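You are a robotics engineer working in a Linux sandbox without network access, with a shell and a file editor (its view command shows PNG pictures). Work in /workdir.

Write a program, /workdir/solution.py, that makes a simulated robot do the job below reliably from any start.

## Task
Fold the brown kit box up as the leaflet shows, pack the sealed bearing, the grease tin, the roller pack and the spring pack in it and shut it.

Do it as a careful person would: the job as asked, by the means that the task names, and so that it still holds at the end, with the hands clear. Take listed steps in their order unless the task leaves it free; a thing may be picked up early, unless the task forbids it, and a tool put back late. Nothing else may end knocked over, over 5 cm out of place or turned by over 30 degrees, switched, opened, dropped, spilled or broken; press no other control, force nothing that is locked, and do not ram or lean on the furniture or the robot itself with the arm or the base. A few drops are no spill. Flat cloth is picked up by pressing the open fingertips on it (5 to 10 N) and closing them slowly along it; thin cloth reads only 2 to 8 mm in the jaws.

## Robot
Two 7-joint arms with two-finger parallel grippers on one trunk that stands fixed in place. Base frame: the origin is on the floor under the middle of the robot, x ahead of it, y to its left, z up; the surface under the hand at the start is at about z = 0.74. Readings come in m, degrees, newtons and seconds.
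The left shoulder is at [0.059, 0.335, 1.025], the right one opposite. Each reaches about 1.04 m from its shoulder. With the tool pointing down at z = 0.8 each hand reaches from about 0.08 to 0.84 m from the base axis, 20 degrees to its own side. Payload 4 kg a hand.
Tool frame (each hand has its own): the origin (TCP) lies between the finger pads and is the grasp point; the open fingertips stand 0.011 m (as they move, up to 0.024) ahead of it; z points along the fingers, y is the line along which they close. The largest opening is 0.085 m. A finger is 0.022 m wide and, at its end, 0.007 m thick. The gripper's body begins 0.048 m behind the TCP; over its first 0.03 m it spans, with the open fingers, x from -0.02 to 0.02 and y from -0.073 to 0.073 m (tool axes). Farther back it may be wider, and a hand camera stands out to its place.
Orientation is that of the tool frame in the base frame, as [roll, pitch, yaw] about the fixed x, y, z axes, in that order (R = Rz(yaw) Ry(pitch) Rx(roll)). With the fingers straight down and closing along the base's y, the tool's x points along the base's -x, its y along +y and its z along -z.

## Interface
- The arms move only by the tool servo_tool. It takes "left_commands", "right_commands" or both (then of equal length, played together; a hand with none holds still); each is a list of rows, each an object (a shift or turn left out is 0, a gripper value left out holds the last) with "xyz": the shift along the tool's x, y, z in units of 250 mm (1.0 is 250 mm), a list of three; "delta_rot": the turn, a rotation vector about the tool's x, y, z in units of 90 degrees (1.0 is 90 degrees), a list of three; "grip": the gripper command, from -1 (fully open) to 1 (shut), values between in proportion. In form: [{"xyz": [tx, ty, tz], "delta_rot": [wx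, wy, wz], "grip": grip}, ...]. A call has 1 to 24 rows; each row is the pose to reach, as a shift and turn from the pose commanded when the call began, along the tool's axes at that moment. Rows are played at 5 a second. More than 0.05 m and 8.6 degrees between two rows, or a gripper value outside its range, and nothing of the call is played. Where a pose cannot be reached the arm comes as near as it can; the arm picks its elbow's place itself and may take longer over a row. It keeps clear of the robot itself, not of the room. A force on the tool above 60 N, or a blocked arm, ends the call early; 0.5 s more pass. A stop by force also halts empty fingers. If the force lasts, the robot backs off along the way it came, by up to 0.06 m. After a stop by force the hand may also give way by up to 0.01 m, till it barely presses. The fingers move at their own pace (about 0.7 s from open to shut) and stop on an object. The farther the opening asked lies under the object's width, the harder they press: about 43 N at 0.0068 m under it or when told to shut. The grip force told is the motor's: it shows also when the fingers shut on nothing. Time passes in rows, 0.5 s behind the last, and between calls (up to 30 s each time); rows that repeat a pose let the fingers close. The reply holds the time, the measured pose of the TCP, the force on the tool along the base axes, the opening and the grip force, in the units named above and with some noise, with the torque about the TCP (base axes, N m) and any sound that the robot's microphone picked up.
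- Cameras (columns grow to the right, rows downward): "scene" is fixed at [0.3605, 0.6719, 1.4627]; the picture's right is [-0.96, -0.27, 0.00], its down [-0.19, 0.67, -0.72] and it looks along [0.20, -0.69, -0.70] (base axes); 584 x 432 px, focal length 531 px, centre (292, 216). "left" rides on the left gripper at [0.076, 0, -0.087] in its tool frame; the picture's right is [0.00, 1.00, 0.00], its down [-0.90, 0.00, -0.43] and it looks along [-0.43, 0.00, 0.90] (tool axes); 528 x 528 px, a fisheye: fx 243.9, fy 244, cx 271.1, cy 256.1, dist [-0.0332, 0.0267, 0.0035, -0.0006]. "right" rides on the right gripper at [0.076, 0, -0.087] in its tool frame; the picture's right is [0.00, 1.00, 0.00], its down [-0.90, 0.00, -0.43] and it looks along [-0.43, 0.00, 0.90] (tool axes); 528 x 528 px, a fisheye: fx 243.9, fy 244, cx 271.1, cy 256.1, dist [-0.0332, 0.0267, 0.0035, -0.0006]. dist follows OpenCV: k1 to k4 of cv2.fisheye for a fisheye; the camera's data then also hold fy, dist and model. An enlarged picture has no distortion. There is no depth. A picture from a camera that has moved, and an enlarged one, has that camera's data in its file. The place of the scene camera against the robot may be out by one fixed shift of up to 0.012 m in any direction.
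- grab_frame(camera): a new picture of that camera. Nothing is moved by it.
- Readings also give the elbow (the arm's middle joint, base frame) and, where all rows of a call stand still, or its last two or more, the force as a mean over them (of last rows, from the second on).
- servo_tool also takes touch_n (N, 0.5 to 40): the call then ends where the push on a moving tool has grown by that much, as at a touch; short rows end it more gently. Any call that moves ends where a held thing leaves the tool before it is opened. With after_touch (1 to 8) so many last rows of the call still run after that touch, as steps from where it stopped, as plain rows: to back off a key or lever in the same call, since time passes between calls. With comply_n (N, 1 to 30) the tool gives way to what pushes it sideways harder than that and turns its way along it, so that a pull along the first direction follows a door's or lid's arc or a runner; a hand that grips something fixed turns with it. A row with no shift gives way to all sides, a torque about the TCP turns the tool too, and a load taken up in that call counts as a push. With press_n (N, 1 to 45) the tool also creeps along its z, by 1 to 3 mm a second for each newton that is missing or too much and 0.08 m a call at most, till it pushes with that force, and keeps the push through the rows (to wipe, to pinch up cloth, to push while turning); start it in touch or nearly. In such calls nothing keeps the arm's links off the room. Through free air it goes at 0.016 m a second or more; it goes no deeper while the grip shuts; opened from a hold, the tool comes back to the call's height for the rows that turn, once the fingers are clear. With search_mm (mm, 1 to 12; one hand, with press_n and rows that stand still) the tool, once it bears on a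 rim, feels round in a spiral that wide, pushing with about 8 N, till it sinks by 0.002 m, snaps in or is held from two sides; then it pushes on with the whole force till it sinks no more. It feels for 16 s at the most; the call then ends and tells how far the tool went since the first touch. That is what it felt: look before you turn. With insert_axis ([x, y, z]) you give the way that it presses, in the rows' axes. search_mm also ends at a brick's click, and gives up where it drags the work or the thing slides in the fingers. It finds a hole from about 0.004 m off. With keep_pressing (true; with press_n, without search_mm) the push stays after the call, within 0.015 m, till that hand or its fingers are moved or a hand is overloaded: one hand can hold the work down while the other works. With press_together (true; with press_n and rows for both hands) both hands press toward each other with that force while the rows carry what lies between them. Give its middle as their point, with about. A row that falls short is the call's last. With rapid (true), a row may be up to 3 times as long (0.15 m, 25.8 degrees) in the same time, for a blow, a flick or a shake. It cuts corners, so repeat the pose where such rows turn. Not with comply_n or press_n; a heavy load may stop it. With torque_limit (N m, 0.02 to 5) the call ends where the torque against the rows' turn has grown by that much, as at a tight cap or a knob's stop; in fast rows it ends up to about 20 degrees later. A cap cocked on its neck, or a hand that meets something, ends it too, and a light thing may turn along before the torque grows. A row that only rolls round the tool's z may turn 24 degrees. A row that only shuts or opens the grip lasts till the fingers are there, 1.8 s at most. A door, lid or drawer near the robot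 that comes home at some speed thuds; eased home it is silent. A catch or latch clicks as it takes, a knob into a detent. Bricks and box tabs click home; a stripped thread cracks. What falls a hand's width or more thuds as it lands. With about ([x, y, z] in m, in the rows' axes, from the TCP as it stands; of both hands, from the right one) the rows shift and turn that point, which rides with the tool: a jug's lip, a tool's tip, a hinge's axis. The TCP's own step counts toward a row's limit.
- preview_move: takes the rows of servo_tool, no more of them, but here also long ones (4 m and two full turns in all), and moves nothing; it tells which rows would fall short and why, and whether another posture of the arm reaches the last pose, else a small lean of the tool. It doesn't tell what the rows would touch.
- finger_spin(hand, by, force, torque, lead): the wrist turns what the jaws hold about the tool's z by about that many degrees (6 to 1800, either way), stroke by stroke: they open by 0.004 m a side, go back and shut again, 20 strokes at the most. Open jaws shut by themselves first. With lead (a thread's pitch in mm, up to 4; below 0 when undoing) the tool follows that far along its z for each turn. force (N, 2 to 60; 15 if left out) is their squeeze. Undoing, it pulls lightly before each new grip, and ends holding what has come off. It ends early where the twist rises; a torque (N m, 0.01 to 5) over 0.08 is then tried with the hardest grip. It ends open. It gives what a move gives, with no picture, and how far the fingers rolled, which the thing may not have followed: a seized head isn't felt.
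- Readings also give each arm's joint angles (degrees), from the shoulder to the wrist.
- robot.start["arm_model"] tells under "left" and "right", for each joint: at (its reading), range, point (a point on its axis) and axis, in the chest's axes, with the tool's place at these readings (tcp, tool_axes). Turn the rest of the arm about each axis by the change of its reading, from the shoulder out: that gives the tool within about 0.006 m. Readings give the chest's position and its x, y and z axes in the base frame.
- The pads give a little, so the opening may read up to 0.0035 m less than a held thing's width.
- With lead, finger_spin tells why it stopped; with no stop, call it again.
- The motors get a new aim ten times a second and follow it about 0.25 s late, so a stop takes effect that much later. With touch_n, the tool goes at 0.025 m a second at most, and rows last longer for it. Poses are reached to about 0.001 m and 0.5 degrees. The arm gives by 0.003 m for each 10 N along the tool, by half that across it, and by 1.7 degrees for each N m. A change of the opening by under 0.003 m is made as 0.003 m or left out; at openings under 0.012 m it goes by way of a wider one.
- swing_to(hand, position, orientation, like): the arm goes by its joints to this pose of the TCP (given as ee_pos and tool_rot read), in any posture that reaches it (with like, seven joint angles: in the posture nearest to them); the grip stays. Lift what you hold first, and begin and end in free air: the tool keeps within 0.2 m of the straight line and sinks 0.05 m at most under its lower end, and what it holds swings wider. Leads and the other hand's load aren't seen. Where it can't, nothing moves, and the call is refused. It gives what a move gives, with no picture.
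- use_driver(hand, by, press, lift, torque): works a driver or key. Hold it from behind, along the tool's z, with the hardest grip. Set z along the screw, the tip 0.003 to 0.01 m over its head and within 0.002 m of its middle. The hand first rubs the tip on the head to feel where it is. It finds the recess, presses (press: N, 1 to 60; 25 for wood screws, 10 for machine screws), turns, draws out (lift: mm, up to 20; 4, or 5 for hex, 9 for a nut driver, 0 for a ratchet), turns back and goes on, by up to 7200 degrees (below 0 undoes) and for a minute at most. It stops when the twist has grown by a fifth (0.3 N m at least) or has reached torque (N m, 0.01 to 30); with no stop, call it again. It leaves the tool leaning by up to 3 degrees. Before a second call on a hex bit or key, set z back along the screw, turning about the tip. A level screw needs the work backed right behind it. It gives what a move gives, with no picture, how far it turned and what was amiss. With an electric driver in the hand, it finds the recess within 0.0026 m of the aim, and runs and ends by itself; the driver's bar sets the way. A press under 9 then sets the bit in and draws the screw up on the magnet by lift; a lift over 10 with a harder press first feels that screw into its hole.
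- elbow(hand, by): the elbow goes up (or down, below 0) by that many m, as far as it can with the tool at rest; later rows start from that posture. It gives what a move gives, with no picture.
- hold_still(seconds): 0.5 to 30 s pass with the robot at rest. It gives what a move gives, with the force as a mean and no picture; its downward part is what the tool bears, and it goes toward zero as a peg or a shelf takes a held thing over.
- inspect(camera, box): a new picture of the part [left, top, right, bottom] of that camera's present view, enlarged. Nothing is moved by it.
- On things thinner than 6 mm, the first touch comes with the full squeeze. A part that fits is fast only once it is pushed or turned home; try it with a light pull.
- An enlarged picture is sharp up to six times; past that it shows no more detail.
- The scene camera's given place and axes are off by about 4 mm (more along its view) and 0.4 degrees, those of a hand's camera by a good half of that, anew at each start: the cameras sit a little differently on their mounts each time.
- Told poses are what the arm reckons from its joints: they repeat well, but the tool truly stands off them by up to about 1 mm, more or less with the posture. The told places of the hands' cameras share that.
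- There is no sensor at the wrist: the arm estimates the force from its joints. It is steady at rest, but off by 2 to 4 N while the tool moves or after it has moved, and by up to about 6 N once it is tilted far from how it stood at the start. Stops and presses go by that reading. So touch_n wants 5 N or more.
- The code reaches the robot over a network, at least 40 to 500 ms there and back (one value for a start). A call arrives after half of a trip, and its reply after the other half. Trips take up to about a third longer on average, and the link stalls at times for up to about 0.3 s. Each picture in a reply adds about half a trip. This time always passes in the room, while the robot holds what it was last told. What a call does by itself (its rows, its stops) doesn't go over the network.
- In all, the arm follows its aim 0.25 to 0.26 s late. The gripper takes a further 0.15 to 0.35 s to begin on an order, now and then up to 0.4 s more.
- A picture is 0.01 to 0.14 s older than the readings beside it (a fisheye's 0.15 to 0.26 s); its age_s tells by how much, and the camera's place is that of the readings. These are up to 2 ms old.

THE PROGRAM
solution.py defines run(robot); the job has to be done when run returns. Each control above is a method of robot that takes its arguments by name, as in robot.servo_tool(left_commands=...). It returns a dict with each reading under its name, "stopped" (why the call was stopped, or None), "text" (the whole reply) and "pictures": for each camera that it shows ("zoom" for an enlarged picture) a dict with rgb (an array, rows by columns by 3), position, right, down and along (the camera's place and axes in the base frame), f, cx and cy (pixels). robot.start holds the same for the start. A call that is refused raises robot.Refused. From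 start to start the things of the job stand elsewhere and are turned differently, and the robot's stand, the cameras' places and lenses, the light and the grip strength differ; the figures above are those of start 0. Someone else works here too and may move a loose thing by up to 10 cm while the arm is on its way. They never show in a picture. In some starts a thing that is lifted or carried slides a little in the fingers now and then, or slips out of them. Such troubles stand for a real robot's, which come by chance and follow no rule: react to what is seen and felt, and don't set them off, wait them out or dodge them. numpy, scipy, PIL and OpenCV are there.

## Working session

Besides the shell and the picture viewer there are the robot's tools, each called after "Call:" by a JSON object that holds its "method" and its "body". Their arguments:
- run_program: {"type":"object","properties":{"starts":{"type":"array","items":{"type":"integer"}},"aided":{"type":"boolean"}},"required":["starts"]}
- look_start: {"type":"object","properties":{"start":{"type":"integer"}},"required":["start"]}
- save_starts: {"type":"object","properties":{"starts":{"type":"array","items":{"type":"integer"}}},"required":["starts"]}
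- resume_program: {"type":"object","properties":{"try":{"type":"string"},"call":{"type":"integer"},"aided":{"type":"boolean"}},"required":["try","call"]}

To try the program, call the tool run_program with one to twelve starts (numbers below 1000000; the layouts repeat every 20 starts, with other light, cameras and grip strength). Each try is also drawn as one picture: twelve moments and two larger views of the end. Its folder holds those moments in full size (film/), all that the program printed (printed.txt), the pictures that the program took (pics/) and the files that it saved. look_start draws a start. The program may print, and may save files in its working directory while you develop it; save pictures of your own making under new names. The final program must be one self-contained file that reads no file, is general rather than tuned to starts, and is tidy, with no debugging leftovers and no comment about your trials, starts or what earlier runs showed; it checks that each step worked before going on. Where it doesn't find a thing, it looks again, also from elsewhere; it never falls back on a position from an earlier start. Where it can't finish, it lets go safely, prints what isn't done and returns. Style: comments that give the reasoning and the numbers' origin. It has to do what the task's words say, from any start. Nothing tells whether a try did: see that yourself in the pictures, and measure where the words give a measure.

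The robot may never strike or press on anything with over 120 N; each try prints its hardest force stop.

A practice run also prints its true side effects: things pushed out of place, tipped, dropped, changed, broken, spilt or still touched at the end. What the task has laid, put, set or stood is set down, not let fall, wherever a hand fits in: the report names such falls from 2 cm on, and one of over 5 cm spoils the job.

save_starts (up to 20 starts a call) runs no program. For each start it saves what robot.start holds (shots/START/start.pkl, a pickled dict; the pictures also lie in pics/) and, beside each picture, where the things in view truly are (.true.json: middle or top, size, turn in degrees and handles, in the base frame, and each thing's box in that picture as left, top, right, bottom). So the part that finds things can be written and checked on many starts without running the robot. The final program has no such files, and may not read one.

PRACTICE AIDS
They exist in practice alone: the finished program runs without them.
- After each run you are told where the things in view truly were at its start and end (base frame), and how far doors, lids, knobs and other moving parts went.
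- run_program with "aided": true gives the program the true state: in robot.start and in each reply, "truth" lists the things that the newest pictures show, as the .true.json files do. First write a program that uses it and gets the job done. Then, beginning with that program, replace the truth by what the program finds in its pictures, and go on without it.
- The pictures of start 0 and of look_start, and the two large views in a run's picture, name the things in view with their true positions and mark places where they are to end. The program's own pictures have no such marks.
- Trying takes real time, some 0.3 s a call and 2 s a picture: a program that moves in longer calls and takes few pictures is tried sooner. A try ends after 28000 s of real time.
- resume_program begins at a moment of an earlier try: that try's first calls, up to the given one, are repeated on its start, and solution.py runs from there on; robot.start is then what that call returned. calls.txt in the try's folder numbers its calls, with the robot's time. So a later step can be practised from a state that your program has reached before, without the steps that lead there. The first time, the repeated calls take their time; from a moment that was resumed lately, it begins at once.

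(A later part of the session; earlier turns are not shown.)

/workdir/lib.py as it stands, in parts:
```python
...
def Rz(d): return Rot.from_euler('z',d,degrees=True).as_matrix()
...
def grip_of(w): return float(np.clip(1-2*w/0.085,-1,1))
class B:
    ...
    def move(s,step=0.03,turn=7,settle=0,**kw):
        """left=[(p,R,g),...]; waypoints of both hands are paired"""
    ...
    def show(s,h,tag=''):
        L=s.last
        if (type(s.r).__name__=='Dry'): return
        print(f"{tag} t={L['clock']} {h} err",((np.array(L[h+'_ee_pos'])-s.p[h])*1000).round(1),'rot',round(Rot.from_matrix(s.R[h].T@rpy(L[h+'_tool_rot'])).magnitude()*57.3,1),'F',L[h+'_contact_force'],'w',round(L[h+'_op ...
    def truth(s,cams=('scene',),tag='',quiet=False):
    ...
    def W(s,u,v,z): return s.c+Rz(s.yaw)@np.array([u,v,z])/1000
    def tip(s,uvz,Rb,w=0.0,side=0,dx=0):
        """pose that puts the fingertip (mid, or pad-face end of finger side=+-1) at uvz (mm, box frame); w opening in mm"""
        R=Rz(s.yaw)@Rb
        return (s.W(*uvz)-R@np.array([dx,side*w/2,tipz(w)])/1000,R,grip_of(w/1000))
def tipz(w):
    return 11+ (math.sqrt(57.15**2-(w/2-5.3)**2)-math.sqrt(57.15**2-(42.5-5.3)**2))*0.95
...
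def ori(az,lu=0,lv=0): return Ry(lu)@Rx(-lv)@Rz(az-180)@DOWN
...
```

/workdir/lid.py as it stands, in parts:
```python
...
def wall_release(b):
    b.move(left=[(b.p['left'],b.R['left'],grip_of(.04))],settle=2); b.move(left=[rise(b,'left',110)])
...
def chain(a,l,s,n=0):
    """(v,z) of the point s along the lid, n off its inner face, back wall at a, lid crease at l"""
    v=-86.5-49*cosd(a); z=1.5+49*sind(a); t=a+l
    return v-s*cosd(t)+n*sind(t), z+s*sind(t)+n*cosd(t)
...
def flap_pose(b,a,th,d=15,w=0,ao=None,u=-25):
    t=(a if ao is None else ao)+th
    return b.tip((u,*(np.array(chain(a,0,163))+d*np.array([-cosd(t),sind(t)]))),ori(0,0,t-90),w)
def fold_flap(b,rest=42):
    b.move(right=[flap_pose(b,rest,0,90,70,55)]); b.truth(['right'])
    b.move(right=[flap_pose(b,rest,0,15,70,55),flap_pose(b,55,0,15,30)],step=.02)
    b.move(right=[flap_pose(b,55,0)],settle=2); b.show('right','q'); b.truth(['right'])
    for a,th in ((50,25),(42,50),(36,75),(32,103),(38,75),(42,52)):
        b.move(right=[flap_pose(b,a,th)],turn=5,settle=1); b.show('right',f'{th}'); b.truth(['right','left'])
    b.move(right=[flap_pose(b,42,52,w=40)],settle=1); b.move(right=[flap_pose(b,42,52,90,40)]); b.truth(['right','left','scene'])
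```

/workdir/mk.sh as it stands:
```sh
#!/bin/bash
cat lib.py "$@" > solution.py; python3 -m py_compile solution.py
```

Call:
{"method": "resume_program", "body": {"try": "028_start10", "call": 222, "aided": true}}

```text
start 10: the program ran to its end; ended at 415 s after 122 calls; force stops 0; side effects: kit box front is still touched; kit box inner is still touched; picture: runs/037_start10/film.png
truly, at the start (base frame, m): brown kit box middle [0.488, 0.03, 0.741], turned -170.0 degrees; sealed bearing middle [0.623, 0.344, 0.749], turned -6.0 degrees; brown kit box inside top [0.489, 0.029, 0.743], turned -170.0 degrees; grease tin middle [0.513, 0.323, 0.75], turned -162.0 degrees; roller pack middle [0.538, -0.351, 0.751], turned 155.0 degrees; spring pack middle [0.738, -0.27, 0.751], turned -7.0 degrees; brown kit box inner wall middle [0.459, 0.194, 0.741], turned to 0.0 degrees (shut 90.0, open 0.0); brown kit box wall top middle [0.464, 0.167, 0.741], turned to -0.0 degrees (shut 90.0, open 0.0); brown kit box front wall middle [0.469, 0.14, 0.741], turned to -0.0 degrees (shut 90.0, open 0.0); brown kit box left front ear middle [0.573, 0.16, 0.741], turned to -0.0 degrees (shut 90.0, open 0.0); brown kit box right front ear middle [0.364, 0.122, 0.741], turned to -0.0 degrees (shut 90.0, open 0.0); brown kit box right back ear middle [0.404, -0.097, 0.741], turned to 0.0 degrees (shut 90.0, open 0.0); brown kit box right lid wing middle [0.433, -0.204, 0.741], turned to 0.0 degrees (shut 90.0, open 0.0); brown kit box back wall middle [0.508, -0.079, 0.741], turned to -0.0 degrees (shut 90.0, open 0.0); brown kit box lid middle [0.527, -0.183, 0.741], turned to 0.0 degrees (shut 90.0, open 0.0); brown kit box left side middle [0.593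, 0.049, 0.741], turned to 0.0 degrees (shut 90.0, open 0.0)
truly, at the end (base frame, m): brown kit box middle [0.501, 0.079, 0.742], turned -180.0 degrees; sealed bearing middle [0.623, 0.344, 0.749], turned -6.0 degrees; brown kit box inside top [0.501, 0.078, 0.743], turned -180.0 degrees; grease tin middle [0.513, 0.323, 0.75], turned -162.0 degrees; roller pack middle [0.538, -0.351, 0.751], turned 155.0 degrees; spring pack middle [0.738, -0.27, 0.751], turned -7.0 degrees; brown kit box wall top middle [0.501, 0.163, 0.791], turned to 91.9 degrees (shut 90.0, open 0.0); brown kit box front wall middle [0.501, 0.166, 0.766], turned to 89.6 degrees (shut 90.0, open 0.0); brown kit box inner wall middle [0.501, 0.16, 0.766], turned to 88.7 degrees (shut 90.0, open 0.0); brown kit box left front ear middle [0.553, 0.163, 0.767], turned to 89.6 degrees (shut 90.0, open 0.0); brown kit box left side middle [0.583, 0.08, 0.766], turned to 89.4 degrees (shut 90.0, open 0.0); brown kit box right side middle [0.419, 0.079, 0.766], turned to 89.4 degrees (shut 90.0, open 0.0); brown kit box lid flap middle [0.501, -0.212, 0.849], turned to -0.8 degrees (shut 90.0, open 0.0); brown kit box left back ear middle [0.555, -0.004, 0.766], turned to 90.2 degrees (shut 90.0, open 0.0); brown kit box right back ear middle [0.447, -0.001, 0.766], turned to 96.5 degrees (shut 90.0, open 0.0); brown kit box right lid wing middle [0.411, -0.12, 0.814], turned to 48.1 degrees (shut 90.0, open 0.0)
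truly, parts that move: brown kit box inner wall turns from 90 (shut) to 0 (open) degrees: 0 at the start, 0 to 88.7 on the way, 88.7 at the end; brown kit box wall top turns from 90 (shut) to 0 (open) degrees: -0 at the start, -0 to 92.6 on the way, 91.9 at the end; brown kit box front wall turns from 90 (shut) to 0 (open) degrees: -0 at the start, -0 to 90.5 on the way, 89.6 at the end; brown kit box left front ear turns from 90 (shut) to 0 (open) degrees: -0 at the start, -0 to 90 on the way, 89.6 at the end; brown kit box right front ear turns from 90 (shut) to 0 (open) degrees: -0 at the start, -0 to 89.6 on the way, 89.6 at the end; brown kit box right back ear turns from 90 (shut) to 0 (open) degrees: 0 at the start, 0 to 170.7 on the way, 96.5 at the end; brown kit box right lid wing turns from 90 (shut) to 0 (open) degrees: 0 at the start, 0 to 94.7 on the way, 48.1 at the end; brown kit box back wall turns from 90 (shut) to 0 (open) degrees: -0 at the start, -0.2 to 30.8 on the way, 30.8 at the end

  T  ([0.501, 0.08], 0.0, 1) lid=16 flap=2
96 t=335.7 right err [ 0.3 -0.2  1.2] rot 0.3 F [-0.3, -1.7, -0.3] w 0.0
  T  ([0.501, 0.08], 0.0, 0) lid=14 flap=2
  T  ([0.501, 0.079], 0.0, 0) B=31
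  T  ([0.501, 0.079], 0.0, 0) 
  T  ([0.501, 0.079], 0.0, 0) lid=8
q t=351.6 right err [ 0.7 -1.   0.8] rot 0.3 F [1.7, -2.0, -1.0] w 3.3 q [  5  53  -2  57 -29  84   3]
  T  ([0.501, 0.08], 0.3, 0) lid=6
30 t=354.1 right err [ 0.8 -1.2  0.9] rot 0.7 F [0.9, -3.6, -1.2] w 3.3
  T  ([0.502, 0.08], 0.8, 0) Lw=29 lid=4
60 t=356.8 right err [ 0.3 -0.9  1. ] rot 0.5 F [1.4, -2.7, -0.2] w 3.3
  T  ([0.502, 0.08], 1.1, 0) Lw=59 lid=3
95 t=359.7 right err [ 0.8 -1.8  1.1] rot 0.4 F [1.6, -1.6, -2.4] w 3.3
  T  ([0.502, 0.08], 1.1, 0) Lw=94 lid=2
50 t=362.9 right err [ 0.4 -1.4  0.6] rot 0.4 F [-1.3, -2.3, 0.3] w 2.9
  T  ([0.502, 0.08], 1.1, 0) Lw=50 lid=3
  T  ([0.501, 0.079], 0.0, 0) Lw=48
  T  ([0.501, 0.079], 0.0, 0) 
  T  ([0.501, 0.079], 0.0, 0) lid=7
q t=376.2 right err [ 0.2 -0.2  0.6] rot 0.2 F [0.2, -2.3, -1.4] w 3.3 q [  2  14 -16 133 -64  21  37]
  T  ([0.501, 0.08], 0.0, 0) lid=6
30 t=378.6 right err [ 0.2 -0.6  1.1] rot 0.2 F [-1.8, -2.4, -0.4] w 3.3
  T  ([0.501, 0.08], 0.0, 0) lid=3 Rw=30
60 t=381.3 right err [ 0.5 -0.5  1.7] rot 0.4 F [-1.1, -3.4, -0.7] w 3.3
  T  ([0.501, 0.08], 0.0, 0) lid=3 Rw=60
95 t=384.2 right err [ 0.1 -0.8  0.9] rot 0.4 F [-3.4, -1.5, 0.1] w 3.3
  T  ([0.501, 0.08], 0.0, 0) Lw=48 lid=2 Rw=95
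50 t=387.5 right err [ 0.9 -0.8  1.2] rot 0.4 F [1.2, -0.6, 0.1] w 2.9
  T  ([0.501, 0.08], 0.0, 0) lid=3 Rw=51
  T  ([0.501, 0.079], 0.0, 0) Rw=48
  T  ([0.501, 0.079], 0.0, 0) lid=5
q t=398.4 right err [ 0.5 -0.8  0.7] rot 0.4 F [0.6, -0.9, -0.7] w 0.0 q [ -4  25  -5 105 -41  57  25]
  T  ([0.501, 0.079], 0.0, 0) lid=6 Rw=48
25 t=400.5 right err [ 0.3 -0.2  1.4] rot 0.1 F [-0.1, -0.2, -0.8] w 0.0
  T  ([0.501, 0.079], 0.0, 0) lid=6 Rw=48
50 t=402.6 right err [ 1.1 -0.2  1.3] rot 0.2 F [0.1, 1.0, 1.0] w 0.0
  T  ([0.501, 0.079], 0.0, 0) lid=6 Rw=48
75 t=404.7 right err [ 0.6 -0.   1.2] rot 0.4 F [-0.7, 0.1, 1.8] w 0.0
  T  ([0.501, 0.079], 0.0, 0) Lw=48 lid=6 Rw=48
103 t=406.9 right err [0.7 0.2 1.6] rot 0.2 F [-0.2, 0.5, 3.4] w 0.0
  T  ([0.501, 0.079], 0.0, 0) Lw=48 lid=6 Rw=48
75 t=409.2 right err [ 0.3 -0.4  1.3] rot 0.0 F [0.2, 0.8, -0.3] w 0.0
  T  ([0.501, 0.079], 0.0, 0) Lw=48 lid=6 Rw=48
52 t=411.3 right err [ 0.5 -0.6  1.8] rot 0.2 F [1.0, 1.6, -1.9] w 0.0
  T  ([0.501, 0.079], 0.0, 0) lid=6 Rw=48
  T  ([0.501, 0.079], 0.0, 0) Rw=48
```

```bash
cd /workdir; tail -1 runs/037_start10/calls.txt; cat >> lid.py <<'E'
def pack(b,h,name,uv,width):
    t=b.T[name]; c=np.array(t['centre']); 
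    az=0 if width>40 else (t['yaw']+90)%180-90
    R=ori(az); at=lambda z,w:(np.array([c[0],c[1],.74+(z+tipz(width))/1000]),R,grip_of(w/1000))
    b.move(**{h:[at(200,width+24)]},step=.04); b.move(**{h:[at(60,width+24)]},settle=3); f0=b.last[h+'_mean force'][2]
    b.move(**{h:[at(5,width+24)]}); b.move(**{h:[at(5,width-8)]},settle=3); b.show(h,'grip')
    b.move(**{h:[at(60,width-8)]},settle=4); print(name,'weight',f0-b.last[h+'_mean force'][2])
    b.move(**{h:[at(200,width-8)]})
    R=Rz(b.yaw)@ori(0); c=b.W(*uv,0)
    b.move(**{h:[at(200,width-8)]},step=.04); b.move(**{h:[at(20,width-8),at(8,width-8)]},settle=1); b.show(h,'put')
    b.move(**{h:[at(8,width+7)]},settle=2); b.move(**{h:[at(200,width+7)]}); b.truth([h])
E
cat > e1.py <<'E'
ONLY=("B","lid","Lw","Rw","flap")
def run(robot):
    b=B(robot); b.truth(['left','right','scene']); b.g['left']=1
    b.move(right=[b.tip((0,-300,260),ori(0,0,-20),70)])
    fold_flap(b,33); b.move(right=[b.tip((0,-300,260),ori(0),70)])
    wall_release(b); b.move(left=[b.tip((0,220,200),ori(0),70)]); b.truth(['left','right','scene'])
    pack(b,'right','spring pack',(31,-38),36); pack(b,'right','roller pack',(-31,-38),36)
    b.move(right=[b.tip((0,-250,240),ori(0),70)])
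    pack(b,'left','sealed bearing',(28.5,22),52); pack(b,'left','grease tin',(-28.5,22),49)
    b.truth(['left','right','scene'])
E
./mk.sh tray.py lid.py e1.py
```

```text
344 415.2 s grab_frame
```

Call:
{"method": "resume_program", "body": {"try": "037_start10", "call": 344, "aided": true}}

```text
start 10: the program ran to its end; ended at 529 s after 87 calls; force stops 0; side effects: none; picture: runs/038_start10/film.png
truly, at the start (base frame, m): brown kit box middle [0.488, 0.03, 0.741], turned -170.0 degrees; sealed bearing middle [0.623, 0.344, 0.749], turned -6.0 degrees; brown kit box inside top [0.489, 0.029, 0.743], turned -170.0 degrees; grease tin middle [0.513, 0.323, 0.75], turned -162.0 degrees; roller pack middle [0.538, -0.351, 0.751], turned 155.0 degrees; spring pack middle [0.738, -0.27, 0.751], turned -7.0 degrees; brown kit box inner wall middle [0.459, 0.194, 0.741], turned to 0.0 degrees (shut 90.0, open 0.0); brown kit box wall top middle [0.464, 0.167, 0.741], turned to -0.0 degrees (shut 90.0, open 0.0); brown kit box front wall middle [0.469, 0.14, 0.741], turned to -0.0 degrees (shut 90.0, open 0.0); brown kit box left front ear middle [0.573, 0.16, 0.741], turned to -0.0 degrees (shut 90.0, open 0.0); brown kit box right front ear middle [0.364, 0.122, 0.741], turned to -0.0 degrees (shut 90.0, open 0.0); brown kit box right back ear middle [0.404, -0.097, 0.741], turned to 0.0 degrees (shut 90.0, open 0.0); brown kit box right lid wing middle [0.433, -0.204, 0.741], turned to 0.0 degrees (shut 90.0, open 0.0); brown kit box back wall middle [0.508, -0.079, 0.741], turned to -0.0 degrees (shut 90.0, open 0.0); brown kit box lid middle [0.527, -0.183, 0.741], turned to 0.0 degrees (shut 90.0, open 0.0); brown kit box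 left side middle [0.593, 0.049, 0.741], turned to 0.0 degrees (shut 90.0, open 0.0)
truly, at the end (base frame, m): brown kit box middle [0.501, 0.08, 0.741], turned -180.0 degrees; sealed bearing middle [0.529, 0.102, 0.752], turned -6.0 degrees; brown kit box inside top [0.501, 0.078, 0.743], turned -180.0 degrees; grease tin middle [0.471, 0.102, 0.753], turned -162.0 degrees; roller pack middle [0.47, 0.042, 0.754], turned 180.0 degrees; spring pack middle [0.531, 0.041, 0.754], turned 1.0 degrees; brown kit box lid flap middle [0.501, -0.209, 0.846], turned to 10.8 degrees (shut 90.0, open 0.0); brown kit box wall top middle [0.501, 0.163, 0.791], turned to 90.1 degrees (shut 90.0, open 0.0); brown kit box right side middle [0.419, 0.079, 0.766], turned to 89.4 degrees (shut 90.0, open 0.0); brown kit box inner wall middle [0.501, 0.159, 0.766], turned to 89.0 degrees (shut 90.0, open 0.0); brown kit box front wall middle [0.501, 0.166, 0.766], turned to 89.4 degrees (shut 90.0, open 0.0); brown kit box lid middle [0.501, -0.125, 0.79], turned to 25.8 degrees (shut 90.0, open 0.0); brown kit box right lid wing middle [0.411, -0.121, 0.803], turned to 48.1 degrees (shut 90.0, open 0.0); brown kit box left lid wing middle [0.591, -0.12, 0.803], turned to 47.8 degrees (shut 90.0, open 0.0); brown kit box left front ear middle [0.553, 0.163, 0.766], turned to 89.6 degrees (shut 90.0, open 0.0); brown kit box right back ear middle [0.447, -0.001, 0.766], turned to 96.4 degrees (shut 90.0, open 0.0)
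truly, parts that move: brown kit box inner wall turns from 90 (shut) to 0 (open) degrees: 0 at the start, 0 to 89 on the way, 89 at the end; brown kit box wall top turns from 90 (shut) to 0 (open) degrees: -0 at the start, -0 to 92.6 on the way, 90.1 at the end; brown kit box front wall turns from 90 (shut) to 0 (open) degrees: -0 at the start, -0 to 90.5 on the way, 89.4 at the end; brown kit box left front ear turns from 90 (shut) to 0 (open) degrees: -0 at the start, -0 to 89.8 on the way, 89.6 at the end; brown kit box right front ear turns from 90 (shut) to 0 (open) degrees: -0 at the start, -0 to 89.6 on the way, 89.6 at the end; brown kit box right back ear turns from 90 (shut) to 0 (open) degrees: 0 at the start, 0 to 170.7 on the way, 96.4 at the end; brown kit box right lid wing turns from 90 (shut) to 0 (open) degrees: 0 at the start, 0 to 94.7 on the way, 48.1 at the end; brown kit box back wall turns from 90 (shut) to 0 (open) degrees: -0 at the start, -0.2 to 30.8 on the way, 6 at the end
  T  ([0.501, 0.079], 0.0, 0) Rw=48
  T  ([0.501, 0.079], 0.0, 0) lid=6
q t=423.2 right err [-0.2 -0.7  1.1] rot 0.4 F [-0.2, -2.2, 1.5] w 0.0 q [  0  25   1 106 -43  58  27]
  T  ([0.501, 0.083], 0.0, 0) lid=62 flap=4 Rw=48
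25 t=425.2 right err [ 0.1 -1.8  4.5] rot 0.4 F [-2.5, -5.8, 10.4] w 0.0
  T  ([0.501, 0.083], 0.0, 0) lid=62 flap=6 Rw=48
50 t=427.3 right err [0.  0.2 0.5] rot 0.4 F [0.6, 0.9, 2.1] w 0.0
  T  ([0.501, 0.079], 0.0, 0) lid=26 flap=11 Rw=48
75 t=429.5 right err [0.2 0.2 0.8] rot 0.1 F [-0.5, 0.8, 1.1] w 0.0
  T  ([0.501, 0.08], 0.0, 0) Lw=48 lid=26 flap=11 Rw=48
103 t=431.8 right err [0.  0.6 0.6] rot 0.3 F [-0.9, 0.3, 1.9] w 0.0
  T  ([0.501, 0.079], 0.0, 0) Lw=48 lid=26 flap=11 Rw=48
75 t=434.0 right err [ 0.7 -0.2  0.2] rot 0.5 F [-0.1, -0.2, 0.3] w 0.0
  T  ([0.501, 0.079], 0.0, 0) Lw=48 lid=26 flap=11 Rw=48
52 t=436.1 right err [ 0.6 -0.1  0.3] rot 0.4 F [0.1, 1.4, -0.6] w 0.0
  T  ([0.501, 0.079], 0.0, 0) lid=26 flap=11 Rw=48
  T  ([0.501, 0.079], 0.0, 0) B=6 flap=11
  T  ([0.501, 0.08], 0.0, 0) Lw=48 lid=26 flap=11 Rw=48
grip t=454.3 right err [-0.3  1.1 -0.6] rot 0.5 F [0.7, 1.1, 0.5] w 35.2
spring pack weight 1.65
put t=462.7 right err [-0.9  0.5 -0. ] rot 0.3 F [0.8, 1.0, 0.8] w 35.2
  T  ([0.501, 0.08], 0.0, 0) B=6 Lw=48 lid=26
grip t=476.0 right err [ 0.2  0.6 -0.3] rot 0.5 F [-0.4, 0.2, 3.8] w 36.1
roller pack weight 0.8700000000000001
put t=484.3 right err [-0.3  0.1 -0. ] rot 0.3 F [0.3, 0.5, 0.3] w 36.1
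  T  ([0.501, 0.08], 0.0, 0) B=6 lid=26 Rw=48
grip t=497.4 left err [ 0.  -0.1 -0.5] rot 0.4 F [1.6, -0.9, -0.1] w 51.7
sealed bearing weight 1.7599999999999998
put t=505.2 left err [-0.6 -0.  -0.4] rot 0.3 F [3.0, 1.7, -0.8] w 51.7
  T  ([0.501, 0.08], 0.0, 0) Lw=48 lid=26 flap=11 Rw=48
grip t=517.3 left err [ 0.5 -0.1  0.2] rot 0.2 F [3.0, 2.8, -0.7] w 48.8
grease tin weight -1.18
put t=524.9 left err [-0.6 -0.   0.2] rot 0.2 F [3.7, 2.1, 0.4] w 48.8
  T  ([0.501, 0.08], 0.0, 0) Lw=48 lid=26 flap=11 Rw=48
  T  ([0.501, 0.08], 0.0, 0) Lw=48 lid=26 flap=11 Rw=48
```

```bash
cd /workdir; python3 - <<'E'
s=open('lid.py').read()
s=s.replace("flap_pose(b,rest,0,90,70,55)","flap_pose(b,rest,0,90,85,45)").replace("flap_pose(b,rest,0,15,70,55)","flap_pose(b,rest,0,15,85,45)")
s=s.replace("((50,25),(42,50),(36,75),(32,103),(38,75),(42,52))","((50,25),(42,50),(36,75),(30,105),(30,75),(30,52))").replace("flap_pose(b,42,52,w=40)","flap_pose(b,30,52,w=40)").replace("flap_pose(b,42,52,90,40)","flap_pose(b,30,52,90,40)")
open('lid.py','w').write(s)
s=open('e1.py').read()
s=s.replace("fold_flap(b,33)","fold_flap(b,28)")
open('e1.py','w').write(s)
E
./mk.sh tray.py lid.py e1.py
```

```text
(no output)
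```

Call:
{"method": "resume_program", "body": {"try": "037_start10", "call": 344, "aided": true}}

```text
start 10: the program ran to its end; ended at 531 s after 87 calls; force stops 0; side effects: none; picture: runs/039_start10/film.png
truly, at the start (base frame, m): brown kit box middle [0.488, 0.03, 0.741], turned -170.0 degrees; sealed bearing middle [0.623, 0.344, 0.749], turned -6.0 degrees; brown kit box inside top [0.489, 0.029, 0.743], turned -170.0 degrees; grease tin middle [0.513, 0.323, 0.75], turned -162.0 degrees; roller pack middle [0.538, -0.351, 0.751], turned 155.0 degrees; spring pack middle [0.738, -0.27, 0.751], turned -7.0 degrees; brown kit box inner wall middle [0.459, 0.194, 0.741], turned to 0.0 degrees (shut 90.0, open 0.0); brown kit box wall top middle [0.464, 0.167, 0.741], turned to -0.0 degrees (shut 90.0, open 0.0); brown kit box front wall middle [0.469, 0.14, 0.741], turned to -0.0 degrees (shut 90.0, open 0.0); brown kit box left front ear middle [0.573, 0.16, 0.741], turned to -0.0 degrees (shut 90.0, open 0.0); brown kit box right front ear middle [0.364, 0.122, 0.741], turned to -0.0 degrees (shut 90.0, open 0.0); brown kit box right back ear middle [0.404, -0.097, 0.741], turned to 0.0 degrees (shut 90.0, open 0.0); brown kit box right lid wing middle [0.433, -0.204, 0.741], turned to 0.0 degrees (shut 90.0, open 0.0); brown kit box back wall middle [0.508, -0.079, 0.741], turned to -0.0 degrees (shut 90.0, open 0.0); brown kit box lid middle [0.527, -0.183, 0.741], turned to 0.0 degrees (shut 90.0, open 0.0); brown kit box left side middle [0.593, 0.049, 0.741], turned to 0.0 degrees (shut 90.0, open 0.0)
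truly, at the end (base frame, m): brown kit box middle [0.501, 0.08, 0.741], turned -180.0 degrees; sealed bearing middle [0.529, 0.102, 0.752], turned -6.0 degrees; brown kit box inside top [0.501, 0.078, 0.743], turned -180.0 degrees; grease tin middle [0.471, 0.102, 0.753], turned -162.0 degrees; roller pack middle [0.47, 0.042, 0.754], turned -180.0 degrees; spring pack middle [0.532, 0.041, 0.754], turned 1.0 degrees; brown kit box lid flap middle [0.501, -0.194, 0.865], turned to 51.2 degrees (shut 90.0, open 0.0); brown kit box wall top middle [0.501, 0.163, 0.791], turned to 90.2 degrees (shut 90.0, open 0.0); brown kit box lid middle [0.501, -0.122, 0.803], turned to 7.3 degrees (shut 90.0, open 0.0); brown kit box right side middle [0.419, 0.079, 0.766], turned to 89.4 degrees (shut 90.0, open 0.0); brown kit box inner wall middle [0.501, 0.159, 0.766], turned to 88.9 degrees (shut 90.0, open 0.0); brown kit box right lid wing middle [0.412, -0.118, 0.817], turned to 48.0 degrees (shut 90.0, open 0.0); brown kit box front wall middle [0.501, 0.166, 0.766], turned to 89.4 degrees (shut 90.0, open 0.0); brown kit box left lid wing middle [0.591, -0.117, 0.817], turned to 47.8 degrees (shut 90.0, open 0.0); brown kit box left front ear middle [0.553, 0.163, 0.766], turned to 89.6 degrees (shut 90.0, open 0.0); brown kit box right back ear middle [0.447, -0.001, 0.766], turned to 96.5 degrees (shut 90.0, open 0.0)
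truly, parts that move: brown kit box inner wall turns from 90 (shut) to 0 (open) degrees: 0 at the start, 0 to 88.9 on the way, 88.9 at the end; brown kit box wall top turns from 90 (shut) to 0 (open) degrees: -0 at the start, -0 to 91.9 on the way, 90.2 at the end; brown kit box front wall turns from 90 (shut) to 0 (open) degrees: -0 at the start, -0 to 89.7 on the way, 89.4 at the end; brown kit box left front ear turns from 90 (shut) to 0 (open) degrees: -0 at the start, -0 to 89.6 on the way, 89.6 at the end; brown kit box right front ear turns from 90 (shut) to 0 (open) degrees: -0 at the start, -0 to 89.6 on the way, 89.6 at the end; brown kit box right back ear turns from 90 (shut) to 0 (open) degrees: 0 at the start, 0 to 96.5 on the way, 96.5 at the end; brown kit box right lid wing turns from 90 (shut) to 0 (open) degrees: 0 at the start, 0 to 48.1 on the way, 48 at the end; brown kit box back wall turns from 90 (shut) to 0 (open) degrees: -0 at the start, -0 to 23.7 on the way, 23.7 at the end
  T  ([0.501, 0.079], 0.0, 0) Rw=48
  T  ([0.501, 0.079], 0.0, 0) lid=6
q t=423.6 right err [-0.1  0.3  0.2] rot 0.2 F [0.1, -0.5, -1.3] w 2.9 q [  1  25   1 106 -43  58  27]
  T  ([0.501, 0.08], 0.0, 0) Lw=48 lid=10 flap=-2 Rw=48
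25 t=425.6 right err [ 0.2 -0.1  0.7] rot 0.4 F [-0.3, 0.2, 2.4] w 2.9
  T  ([0.501, 0.079], 0.0, 0) Lw=48 lid=14 flap=21 Rw=48
50 t=427.7 right err [0.1 0.2 0. ] rot 0.4 F [0.7, 2.5, 1.8] w 2.9
  T  ([0.501, 0.079], 0.0, 0) lid=12 flap=46 Rw=48
75 t=429.8 right err [0.6 0.1 0.3] rot 0.5 F [-0.3, 1.2, 2.3] w 2.9
  T  ([0.501, 0.079], 0.0, 0) Lw=48 lid=10 flap=72 Rw=48
105 t=432.1 right err [ 0.1  0.3 -0.4] rot 0.5 F [-0.7, 0.2, 3.3] w 2.9
  T  ([0.501, 0.079], 0.0, 0) Lw=48 lid=8 flap=103 Rw=48
75 t=435.5 right err [-0.2 -0.4 -0.8] rot 0.4 F [0.4, 2.7, 0.9] w 2.9
  T  ([0.501, 0.079], 0.0, 0) lid=8 flap=73 Rw=48
52 t=437.8 right err [ 0.5 -0.2 -0.3] rot 0.3 F [1.4, -0.4, 1.3] w 2.9
  T  ([0.501, 0.08], 0.0, 0) lid=8 flap=51 Rw=48
  T  ([0.501, 0.079], 0.0, 0) lid=7 flap=51 Rw=48
  T  ([0.501, 0.08], 0.0, 0) Lw=48 lid=7 flap=51 Rw=48
grip t=456.0 right err [-0.6  0.9 -1.5] rot 0.1 F [-0.9, 1.1, 1.0] w 35.6
spring pack weight 0.9099999999999999
put t=465.4 right err [-0.6  0.6  0.1] rot 0.5 F [-0.4, 1.4, 1.4] w 35.6
  T  ([0.501, 0.08], 0.0, 0) B=24 Lw=48 lid=7
grip t=477.3 right err [ 0.1  0.6 -0.8] rot 0.3 F [-0.2, 0.9, 1.7] w 36.1
roller pack weight 1.8699999999999999
put t=487.1 right err [-0.3  0.9  0.2] rot 0.3 F [0.4, -0.1, -0.1] w 36.1
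  T  ([0.501, 0.08], 0.0, 0) B=24 lid=7 Rw=48
grip t=500.1 left err [ 0.  -0.2  0.1] rot 0.2 F [2.9, 0.4, -0.2] w 51.7
sealed bearing weight 0.6599999999999999
put t=507.9 left err [-0.6  0.2  0.2] rot 0.2 F [2.6, 1.8, -0.6] w 51.7
  T  ([0.501, 0.08], 0.0, 0) Lw=48 lid=7 flap=51 Rw=48
grip t=519.1 left err [-0.2 -0.2 -0.3] rot 0.2 F [4.3, 1.7, 1.5] w 48.8
grease tin weight -0.6799999999999999
put t=526.6 left err [-0.9  0.5 -0. ] rot 0.2 F [2.3, 1.2, 1.6] w 48.8
  T  ([0.501, 0.08], 0.0, 0) Lw=48 lid=7 flap=51 Rw=48
  T  ([0.501, 0.08], 0.0, 0) Lw=48 lid=7 flap=51 Rw=48
```

```bash
cd /workdir; tail -1 runs/039_start10/calls.txt
cat > e1.py <<'E'
ONLY=("B","lid","Lw","Rw","flap")
def run(robot):
    b=B(robot); b.truth(['left','right','scene'])
    Rl=ori(0,-15,20); Rr=ori(0,15,-20)
    def both(u,v,z): return dict(left=[b.tip((-u,v,z),Rl,0)],right=[b.tip((u,v,z),Rr,0)])
    def go(u,v,z,**k): b.move(**both(u,v,z),**k)
    c0=b.c.copy()
    def look(tag): b.show('left',tag); b.show('right',tag); b.truth(['left','right','scene']); b.c=c0; b.yaw=0
    v,z=chain(24,7,120,25)
    b.move(left=[b.tip((-125,-100,220),Rl,0)],right=[b.tip((125,v,220),Rr,0)]); go(125,v,220); go(125,v,z); look('at')
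    go(100,v,z,step=.006); look('100'); go(83,v,z,step=.006,settle=1); look('83')
    for a,l,dv in ((45,12,0),(65,20,0),(85,28,5),(90,30,18),(90,42,18),(90,52,18),(90,62,18)):
        v,z=chain(a,l,120,25); go(83,v+dv,z,step=.012,settle=1); look(f'{a},{l}')
    go(100,v+dv,z,step=.006,settle=1); look('open'); go(120,v+dv,z+30,step=.01,settle=5); look('open')
E
./mk.sh tray.py lid.py e1.py
```

```text
431 531.2 s grab_frame
```

Call:
{"method": "resume_program", "body": {"try": "039_start10", "call": 431, "aided": true}}

```text
start 10: the program ran to its end; ended at 563 s after 53 calls; force stops 0; side effects: none; picture: runs/040_start10/film.png
truly, at the start (base frame, m): brown kit box middle [0.488, 0.03, 0.741], turned -170.0 degrees; sealed bearing middle [0.623, 0.344, 0.749], turned -6.0 degrees; brown kit box inside top [0.489, 0.029, 0.743], turned -170.0 degrees; grease tin middle [0.513, 0.323, 0.75], turned -162.0 degrees; roller pack middle [0.538, -0.351, 0.751], turned 155.0 degrees; spring pack middle [0.738, -0.27, 0.751], turned -7.0 degrees; brown kit box inner wall middle [0.459, 0.194, 0.741], turned to 0.0 degrees (shut 90.0, open 0.0); brown kit box wall top middle [0.464, 0.167, 0.741], turned to -0.0 degrees (shut 90.0, open 0.0); brown kit box front wall middle [0.469, 0.14, 0.741], turned to -0.0 degrees (shut 90.0, open 0.0); brown kit box left front ear middle [0.573, 0.16, 0.741], turned to -0.0 degrees (shut 90.0, open 0.0); brown kit box right front ear middle [0.364, 0.122, 0.741], turned to -0.0 degrees (shut 90.0, open 0.0); brown kit box right back ear middle [0.404, -0.097, 0.741], turned to 0.0 degrees (shut 90.0, open 0.0); brown kit box right lid wing middle [0.433, -0.204, 0.741], turned to 0.0 degrees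 (shut 90.0, open 0.0); brown kit box back wall middle [0.508, -0.079, 0.741], turned to -0.0 degrees (shut 90.0, open 0.0); brown kit box lid middle [0.527, -0.183, 0.741], turned to 0.0 degrees (shut 90.0, open 0.0); brown kit box left side middle [0.593, 0.049, 0.741], turned to 0.0 degrees (shut 90.0, open 0.0)
truly, at the end (base frame, m): brown kit box middle [0.492, 0.08, 0.741], turned 174.0 degrees; sealed bearing middle [0.522, 0.099, 0.752], turned -12.0 degrees; brown kit box inside top [0.492, 0.078, 0.743], turned 174.0 degrees; grease tin middle [0.465, 0.105, 0.753], turned -168.0 degrees; roller pack middle [0.458, 0.046, 0.754], turned 174.0 degrees; spring pack middle [0.519, 0.038, 0.754], turned -5.0 degrees; brown kit box left side middle [0.573, 0.071, 0.766], turned to 89.4 degrees (shut 90.0, open 0.0); brown kit box right side middle [0.411, 0.088, 0.766], turned to 89.4 degrees (shut 90.0, open 0.0); brown kit box wall top middle [0.501, 0.163, 0.791], turned to 90.2 degrees (shut 90.0, open 0.0); brown kit box inner wall middle [0.5, 0.159, 0.766], turned to 88.9 degrees (shut 90.0, open 0.0); brown kit box front wall middle [0.501, 0.166, 0.766], turned to 89.4 degrees (shut 90.0, open 0.0); brown kit box right back ear middle [0.429, 0.006, 0.766], turned to 96.4 degrees (shut 90.0, open 0.0); brown kit box left back ear middle [0.537, -0.009, 0.766], turned to 90.2 degrees (shut 90.0, open 0.0); brown kit box back wall middle [0.481, -0.028, 0.754], turned to 29.8 degrees (shut 90.0, open 0.0); brown kit box right lid wing middle [0.383, -0.098, 0.829], turned to 48.1 degrees (shut 90.0, open 0.0); box leaflet middle [0.86, 0.067, 0.873], turned -83.0 degrees
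truly, parts that move: brown kit box inner wall turns from 90 (shut) to 0 (open) degrees: 0 at the start, 0 to 88.9 on the way, 88.9 at the end; brown kit box wall top turns from 90 (shut) to 0 (open) degrees: -0 at the start, -0 to 91.9 on the way, 90.2 at the end; brown kit box front wall turns from 90 (shut) to 0 (open) degrees: -0 at the start, -0 to 89.7 on the way, 89.4 at the end; brown kit box left front ear turns from 90 (shut) to 0 (open) degrees: -0 at the start, -0 to 89.6 on the way, 89.6 at the end; brown kit box right front ear turns from 90 (shut) to 0 (open) degrees: -0 at the start, -0 to 89.6 on the way, 89.6 at the end; brown kit box right back ear turns from 90 (shut) to 0 (open) degrees: 0 at the start, 0 to 96.5 on the way, 96.4 at the end; brown kit box right lid wing turns from 90 (shut) to 0 (open) degrees: 0 at the start, 0 to 73.1 on the way, 48.1 at the end; brown kit box back wall turns from 90 (shut) to 0 (open) degrees: -0 at the start, -0 to 29.8 on the way, 29.8 at the end
] rot 0.2 F [1.0, 2.8, 0.6] w 0.0
at t=537.0 right err [-0.2  0.6 -0.8] rot 0.2 F [-0.4, 0.1, 0.7] w 0.0
  T  ([0.501, 0.08], 0.0, 0) B=24 Lw=48 lid=7 flap=51 Rw=48
100 t=539.3 left err [-0.4 -0.1 -0.5] rot 0.2 F [-1.3, 1.0, -0.5] w 0.0
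100 t=539.3 right err [1.  0.  0.1] rot 0.2 F [3.8, -1.6, 0.1] w 0.0
  T  ([0.501, 0.08], 0.0, 0) B=21 Lw=73 lid=7 flap=51 Rw=73
83 t=541.4 left err [-0.   0.3 -0.9] rot 0.3 F [1.2, -0.1, -0.6] w 0.0
83 t=541.4 right err [ 0.4 -0.4 -0.1] rot 0.2 F [2.7, -0.1, 0.2] w 0.0
  T  ([0.494, 0.081], -4.8, 0) B=22 Lw=61 lid=7 flap=51 Rw=48
45,12 t=544.3 left err [ 0.1 -0.1 -0. ] rot 0.3 F [2.8, 0.7, -0.1] w 0.0
45,12 t=544.3 right err [-0.1  0.5  0.2] rot 0.2 F [1.4, -0.6, -2.0] w 0.0
  T  ([0.492, 0.08], -6.2, 0) B=30 Lw=48 lid=8 flap=51 Rw=48
65,20 t=547.2 left err [-0.  -0.3  0.1] rot 0.3 F [2.2, 0.0, -0.5] w 0.0
65,20 t=547.2 right err [-0.4  0.5 -0.6] rot 0.3 F [1.3, -1.4, -1.9] w 0.0
  T  ([0.492, 0.08], -6.2, 0) B=30 Lw=48 lid=8 flap=51 Rw=48
85,28 t=550.0 left err [-0.3 -0.1 -0.4] rot 0.3 F [2.0, 1.3, 0.3] w 0.0
85,28 t=550.0 right err [ 0.1  0.5 -1. ] rot 0.2 F [0.9, -0.5, 0.9] w 0.0
  T  ([0.492, 0.08], -6.2, 0) B=30 Lw=48 Rw=48
90,30 t=552.2 left err [-0.5 -0.4  0.2] rot 0.2 F [1.3, 1.3, -2.2] w 0.0
90,30 t=552.2 right err [-0.1  1.  -1.1] rot 0.3 F [1.5, -1.2, -1.8] w 0.0
  T  ([0.492, 0.08], -6.2, 0) B=30 Lw=48 Rw=48
90,42 t=554.3 left err [-0.4 -0.3  0.1] rot 0.2 F [2.7, 1.0, -1.9] w 0.0
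90,42 t=554.3 right err [-0.1  0.4 -0.7] rot 0.2 F [1.6, -1.3, 0.1] w 0.0
  T  ([0.492, 0.08], -6.2, 0) B=30 Lw=48 Rw=48
90,52 t=556.1 left err [-0.6 -0.5 -0.7] rot 0.2 F [2.5, 1.8, -0.6] w 0.0
90,52 t=556.1 right err [-0.1  0.4 -1.3] rot 0.2 F [0.7, -0.9, 0.5] w 0.0
  T  ([0.492, 0.08], -6.2, 0) B=30 Lw=48 Rw=48
90,62 t=558.0 left err [-0.4  0.5 -0.3] rot 0.2 F [2.5, 1.6, -0.3] w 0.0
90,62 t=558.0 right err [ 0.   0.4 -1.3] rot 0.2 F [0.7, -0.7, 0.6] w 0.0
  T  ([0.492, 0.08], -6.2, 0) B=30 Lw=48 Rw=48
open t=560.1 left err [-0.4 -0.4 -0. ] rot 0.3 F [2.9, 2.3, -1.0] w 0.0
open t=560.1 right err [-0.2  0.2 -1.6] rot 0.2 F [-0.2, -0.2, -0.2] w 0.0
  T  ([0.492, 0.08], -6.2, 0) B=30 Lw=48 Rw=48
   TXT ['right hand out of reach, approached as far as the arm can: row 4 (row 4: joint 4 at its end (1 is at the shoulder); short by 0.008 m and 0.0 degrees)']
open t=562.5 left err [-1.   0.2 -0.7] rot 0.3 F [1.6, 1.7, -2.8] w 0.0
open t=562.5 right err [-4.6  0.2 -7. ] rot 0.3 F [1.3, -0.1, -1.4] w 0.0
  T  ([0.492, 0.08], -6.2, 0) B=30 Rw=48
```

```bash
cd /workdir; cat > e1.py <<'E'
ONLY=("B","lid","Lw","Rw","flap")
def run(robot):
    b=B(robot); b.truth(['left','right','scene'])
    b.move(left=[b.tip((0,200,220),ori(-90),85)])
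    R=ori(0,0,-45)
    b.move(right=[b.tip((0,-330,200),R,0),b.tip((0,-310,80),R,0),b.tip((0,*chain(24,7,135,-12)),R,0)]); b.truth(['left','right','scene'])
    for a,l,lean in ((45,7,-45),(65,7,-35),(88,7,-30),(90,20,-30),(90,35,-25),(90,50,-20),(80,42,-25),(60,33,-30),(40,25,-35),(25,20,-40)):
        b.move(right=[b.tip((0,*chain(a,l,135,-9)),ori(0,0,lean),0)],settle=1,step=.015); b.show('right',f'{a},{l}'); b.truth(['left','scene','right'])
    b.move(right=[b.tip((0,-290,250),ori(0,0,-20),0)]); b.truth(['left','scene','right'])
E
./mk.sh tray.py lid.py e1.py
```

```text
(no output)
```

Call:
{"method": "resume_program", "body": {"try": "039_start10", "call": 431, "aided": true}}

```text
start 10: the program ran to its end; ended at 566 s after 52 calls; force stops 0; side effects: none; picture: runs/041_start10/film.png
truly, at the start (base frame, m): brown kit box middle [0.488, 0.03, 0.741], turned -170.0 degrees; sealed bearing middle [0.623, 0.344, 0.749], turned -6.0 degrees; brown kit box inside top [0.489, 0.029, 0.743], turned -170.0 degrees; grease tin middle [0.513, 0.323, 0.75], turned -162.0 degrees; roller pack middle [0.538, -0.351, 0.751], turned 155.0 degrees; spring pack middle [0.738, -0.27, 0.751], turned -7.0 degrees; brown kit box inner wall middle [0.459, 0.194, 0.741], turned to 0.0 degrees (shut 90.0, open 0.0); brown kit box wall top middle [0.464, 0.167, 0.741], turned to -0.0 degrees (shut 90.0, open 0.0); brown kit box front wall middle [0.469, 0.14, 0.741], turned to -0.0 degrees (shut 90.0, open 0.0); brown kit box left front ear middle [0.573, 0.16, 0.741], turned to -0.0 degrees (shut 90.0, open 0.0); brown kit box right front ear middle [0.364, 0.122, 0.741], turned to -0.0 degrees (shut 90.0, open 0.0); brown kit box right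 back ear middle [0.404, -0.097, 0.741], turned to 0.0 degrees (shut 90.0, open 0.0); brown kit box right lid wing middle [0.433, -0.204, 0.741], turned to 0.0 degrees (shut 90.0, open 0.0); brown kit box back wall middle [0.508, -0.079, 0.741], turned to -0.0 degrees (shut 90.0, open 0.0); brown kit box lid middle [0.527, -0.183, 0.741], turned to 0.0 degrees (shut 90.0, open 0.0); brown kit box left side middle [0.593, 0.049, 0.741], turned to 0.0 degrees (shut 90.0, open 0.0)
truly, at the end (base frame, m): brown kit box middle [0.501, 0.08, 0.741], turned -180.0 degrees; sealed bearing middle [0.529, 0.102, 0.752], turned -6.0 degrees; brown kit box inside top [0.501, 0.078, 0.743], turned -180.0 degrees; grease tin middle [0.472, 0.102, 0.753], turned -162.0 degrees; roller pack middle [0.47, 0.042, 0.754], turned -180.0 degrees; spring pack middle [0.532, 0.041, 0.754], turned 1.0 degrees; brown kit box lid flap middle [0.501, -0.103, 0.941], turned to 52.1 degrees (shut 90.0, open 0.0); brown kit box wall top middle [0.501, 0.163, 0.791], turned to 90.2 degrees (shut 90.0, open 0.0); brown kit box lid middle [0.501, -0.077, 0.849], turned to 20.5 degrees (shut 90.0, open 0.0); brown kit box right lid wing middle [0.411, -0.066, 0.858], turned to 48.0 degrees (shut 90.0, open 0.0); brown kit box front wall middle [0.501, 0.167, 0.766], turned to 89.4 degrees (shut 90.0, open 0.0); brown kit box left lid wing middle [0.591, -0.066, 0.858], turned to 47.7 degrees (shut 90.0, open 0.0); brown kit box inner wall middle [0.501, 0.159, 0.766], turned to 89.0 degrees (shut 90.0, open 0.0); brown kit box left side middle [0.583, 0.08, 0.766], turned to 89.3 degrees (shut 90.0, open 0.0); brown kit box right side middle [0.419, 0.08, 0.766], turned to 89.3 degrees (shut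 90.0, open 0.0); brown kit box back wall middle [0.501, -0.025, 0.759], turned to 44.1 degrees (shut 90.0, open 0.0)
truly, parts that move: brown kit box inner wall turns from 90 (shut) to 0 (open) degrees: 0 at the start, 0 to 89 on the way, 89 at the end; brown kit box wall top turns from 90 (shut) to 0 (open) degrees: -0 at the start, -0 to 90.2 on the way, 90.2 at the end; brown kit box front wall turns from 90 (shut) to 0 (open) degrees: -0 at the start, -0 to 89.4 on the way, 89.4 at the end; brown kit box left front ear turns from 90 (shut) to 0 (open) degrees: -0 at the start, -0 to 89.6 on the way, 89.6 at the end; brown kit box right front ear turns from 90 (shut) to 0 (open) degrees: -0 at the start, -0 to -0 on the way, -0 at the end; brown kit box right back ear turns from 90 (shut) to 0 (open) degrees: 0 at the start, 0 to 96.5 on the way, 96.4 at the end; brown kit box right lid wing turns from 90 (shut) to 0 (open) degrees: 0 at the start, 0 to 48 on the way, 48 at the end; brown kit box back wall turns from 90 (shut) to 0 (open) degrees: -0 at the start, -0 to 90.6 on the way, 44.1 at the end
  T  ([0.501, 0.08], 0.0, 0) Lw=48 lid=7 flap=51 Rw=48
  T  ([0.501, 0.08], 0.0, 0) B=28 Lw=48 lid=8 flap=52 Rw=48
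45,7 t=541.2 right err [0.3 0.2 0.7] rot 0.2 F [-0.1, -0.8, -2.4] w 0.0
  T  ([0.501, 0.08], 0.0, 0) B=44 Lw=48 lid=10 flap=52 Rw=48
65,7 t=543.6 right err [0.7 0.4 0.3] rot 0.1 F [0.5, -0.9, -2.1] w 0.0
  T  ([0.501, 0.08], 0.0, 0) B=61 Lw=48 lid=14 flap=52 Rw=48
88,7 t=546.3 right err [ 0.3  0.2 -0.2] rot 0.3 F [-0.1, -1.1, -0.9] w 0.0
  T  ([0.501, 0.08], 0.0, 0) B=79 Lw=48 lid=18 flap=52 Rw=48
90,20 t=548.4 right err [-0.1  0.3 -0.5] rot 0.4 F [0.0, -1.4, -0.7] w 0.0
  T  ([0.501, 0.08], 0.0, 0) B=89 Lw=48 lid=20 flap=52 Rw=48
90,35 t=550.5 right err [ 0.5  0.6 -0.1] rot 0.1 F [0.3, -1.4, 0.0] w 0.0
  T  ([0.501, 0.08], 0.0, 0) B=91 Lw=48 lid=32 flap=52 Rw=48
90,50 t=552.6 right err [-0.4  0.5 -0.9] rot 0.2 F [0.9, -1.0, 0.5] w 0.0
  T  ([0.501, 0.08], 0.0, 0) B=91 Lw=48 lid=47 flap=52 Rw=48
80,42 t=554.9 right err [0.  0.1 0.3] rot 0.2 F [1.3, 1.0, -1.9] w 0.0
  T  ([0.501, 0.08], 0.0, 0) B=85 Lw=48 lid=34 flap=52 Rw=48
60,33 t=557.6 right err [-0.4  0.5 -0.1] rot 0.1 F [0.8, 1.0, -0.7] w 0.0
  T  ([0.501, 0.08], 0.0, 0) B=64 Lw=48 lid=27 flap=52 Rw=48
40,25 t=560.3 right err [ 0.5  0.3 -0.4] rot 0.2 F [0.8, 0.4, -0.5] w 0.0
  T  ([0.501, 0.08], 0.0, 0) B=44 Lw=48 lid=20 flap=52 Rw=48
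25,20 t=562.8 right err [ 0.   0.4 -0.3] rot 0.4 F [0.4, 0.2, 0.0] w 0.0
  T  ([0.501, 0.08], 0.0, 0) B=44 Lw=48 lid=20 flap=52 Rw=48
  T  ([0.501, 0.08], 0.0, 0) B=44 Lw=48 lid=20 flap=52 Rw=48
```

```bash
cd /workdir; tail -1 runs/041_start10/calls.txt; cat > e1.py <<'E'
ONLY=("B","lid","Lw","Rw","flap")
def run(robot):
    b=B(robot); b.truth(['left','right','scene'])
    Rl=ori(0,-13,0); Rr=ori(0,13,-20)
    def both(u,v,z): return dict(left=[b.tip((-u,v,z),Rl,0)],right=[b.tip((u,v,z),Rr,0)])
    def go(u,v,z,**k): b.move(**both(u,v,z),**k)
    c0=b.c.copy()
    def look(tag): print(tag,b.last['left_contact_force'],b.last['right_contact_force']); b.truth(['left','right','scene']); b.c=c0; b.yaw=0
    v,z=chain(44,20,115,0)
    b.move(left=[b.tip((-130,-60,260),Rl,0)],right=[b.tip((130,v,260),Rr,0)]); go(130,v,260); go(130,v,z); go(112,v,z); look('at')
    for u,a,l,n in ((112,60,20,18),(112,78,20,18),(100,80,20,24),(91,82,20,28),(85.5,84,20,29),(85.5,90,30,29),(85.5,90,42,29),(85.5,90,52,29),(85.5,90,62,29)):
        v,z=chain(a,l,115,n); go(u,v,z,step=.008,settle=1); look(f'{u},{a},{l}')
    go(100,v,z,step=.006,settle=1); look('open'); go(105,v,z+30,step=.01,settle=5); look('open')
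E
./mk.sh tray.py lid.py e1.py
```

```text
483 565.9 s grab_frame
```

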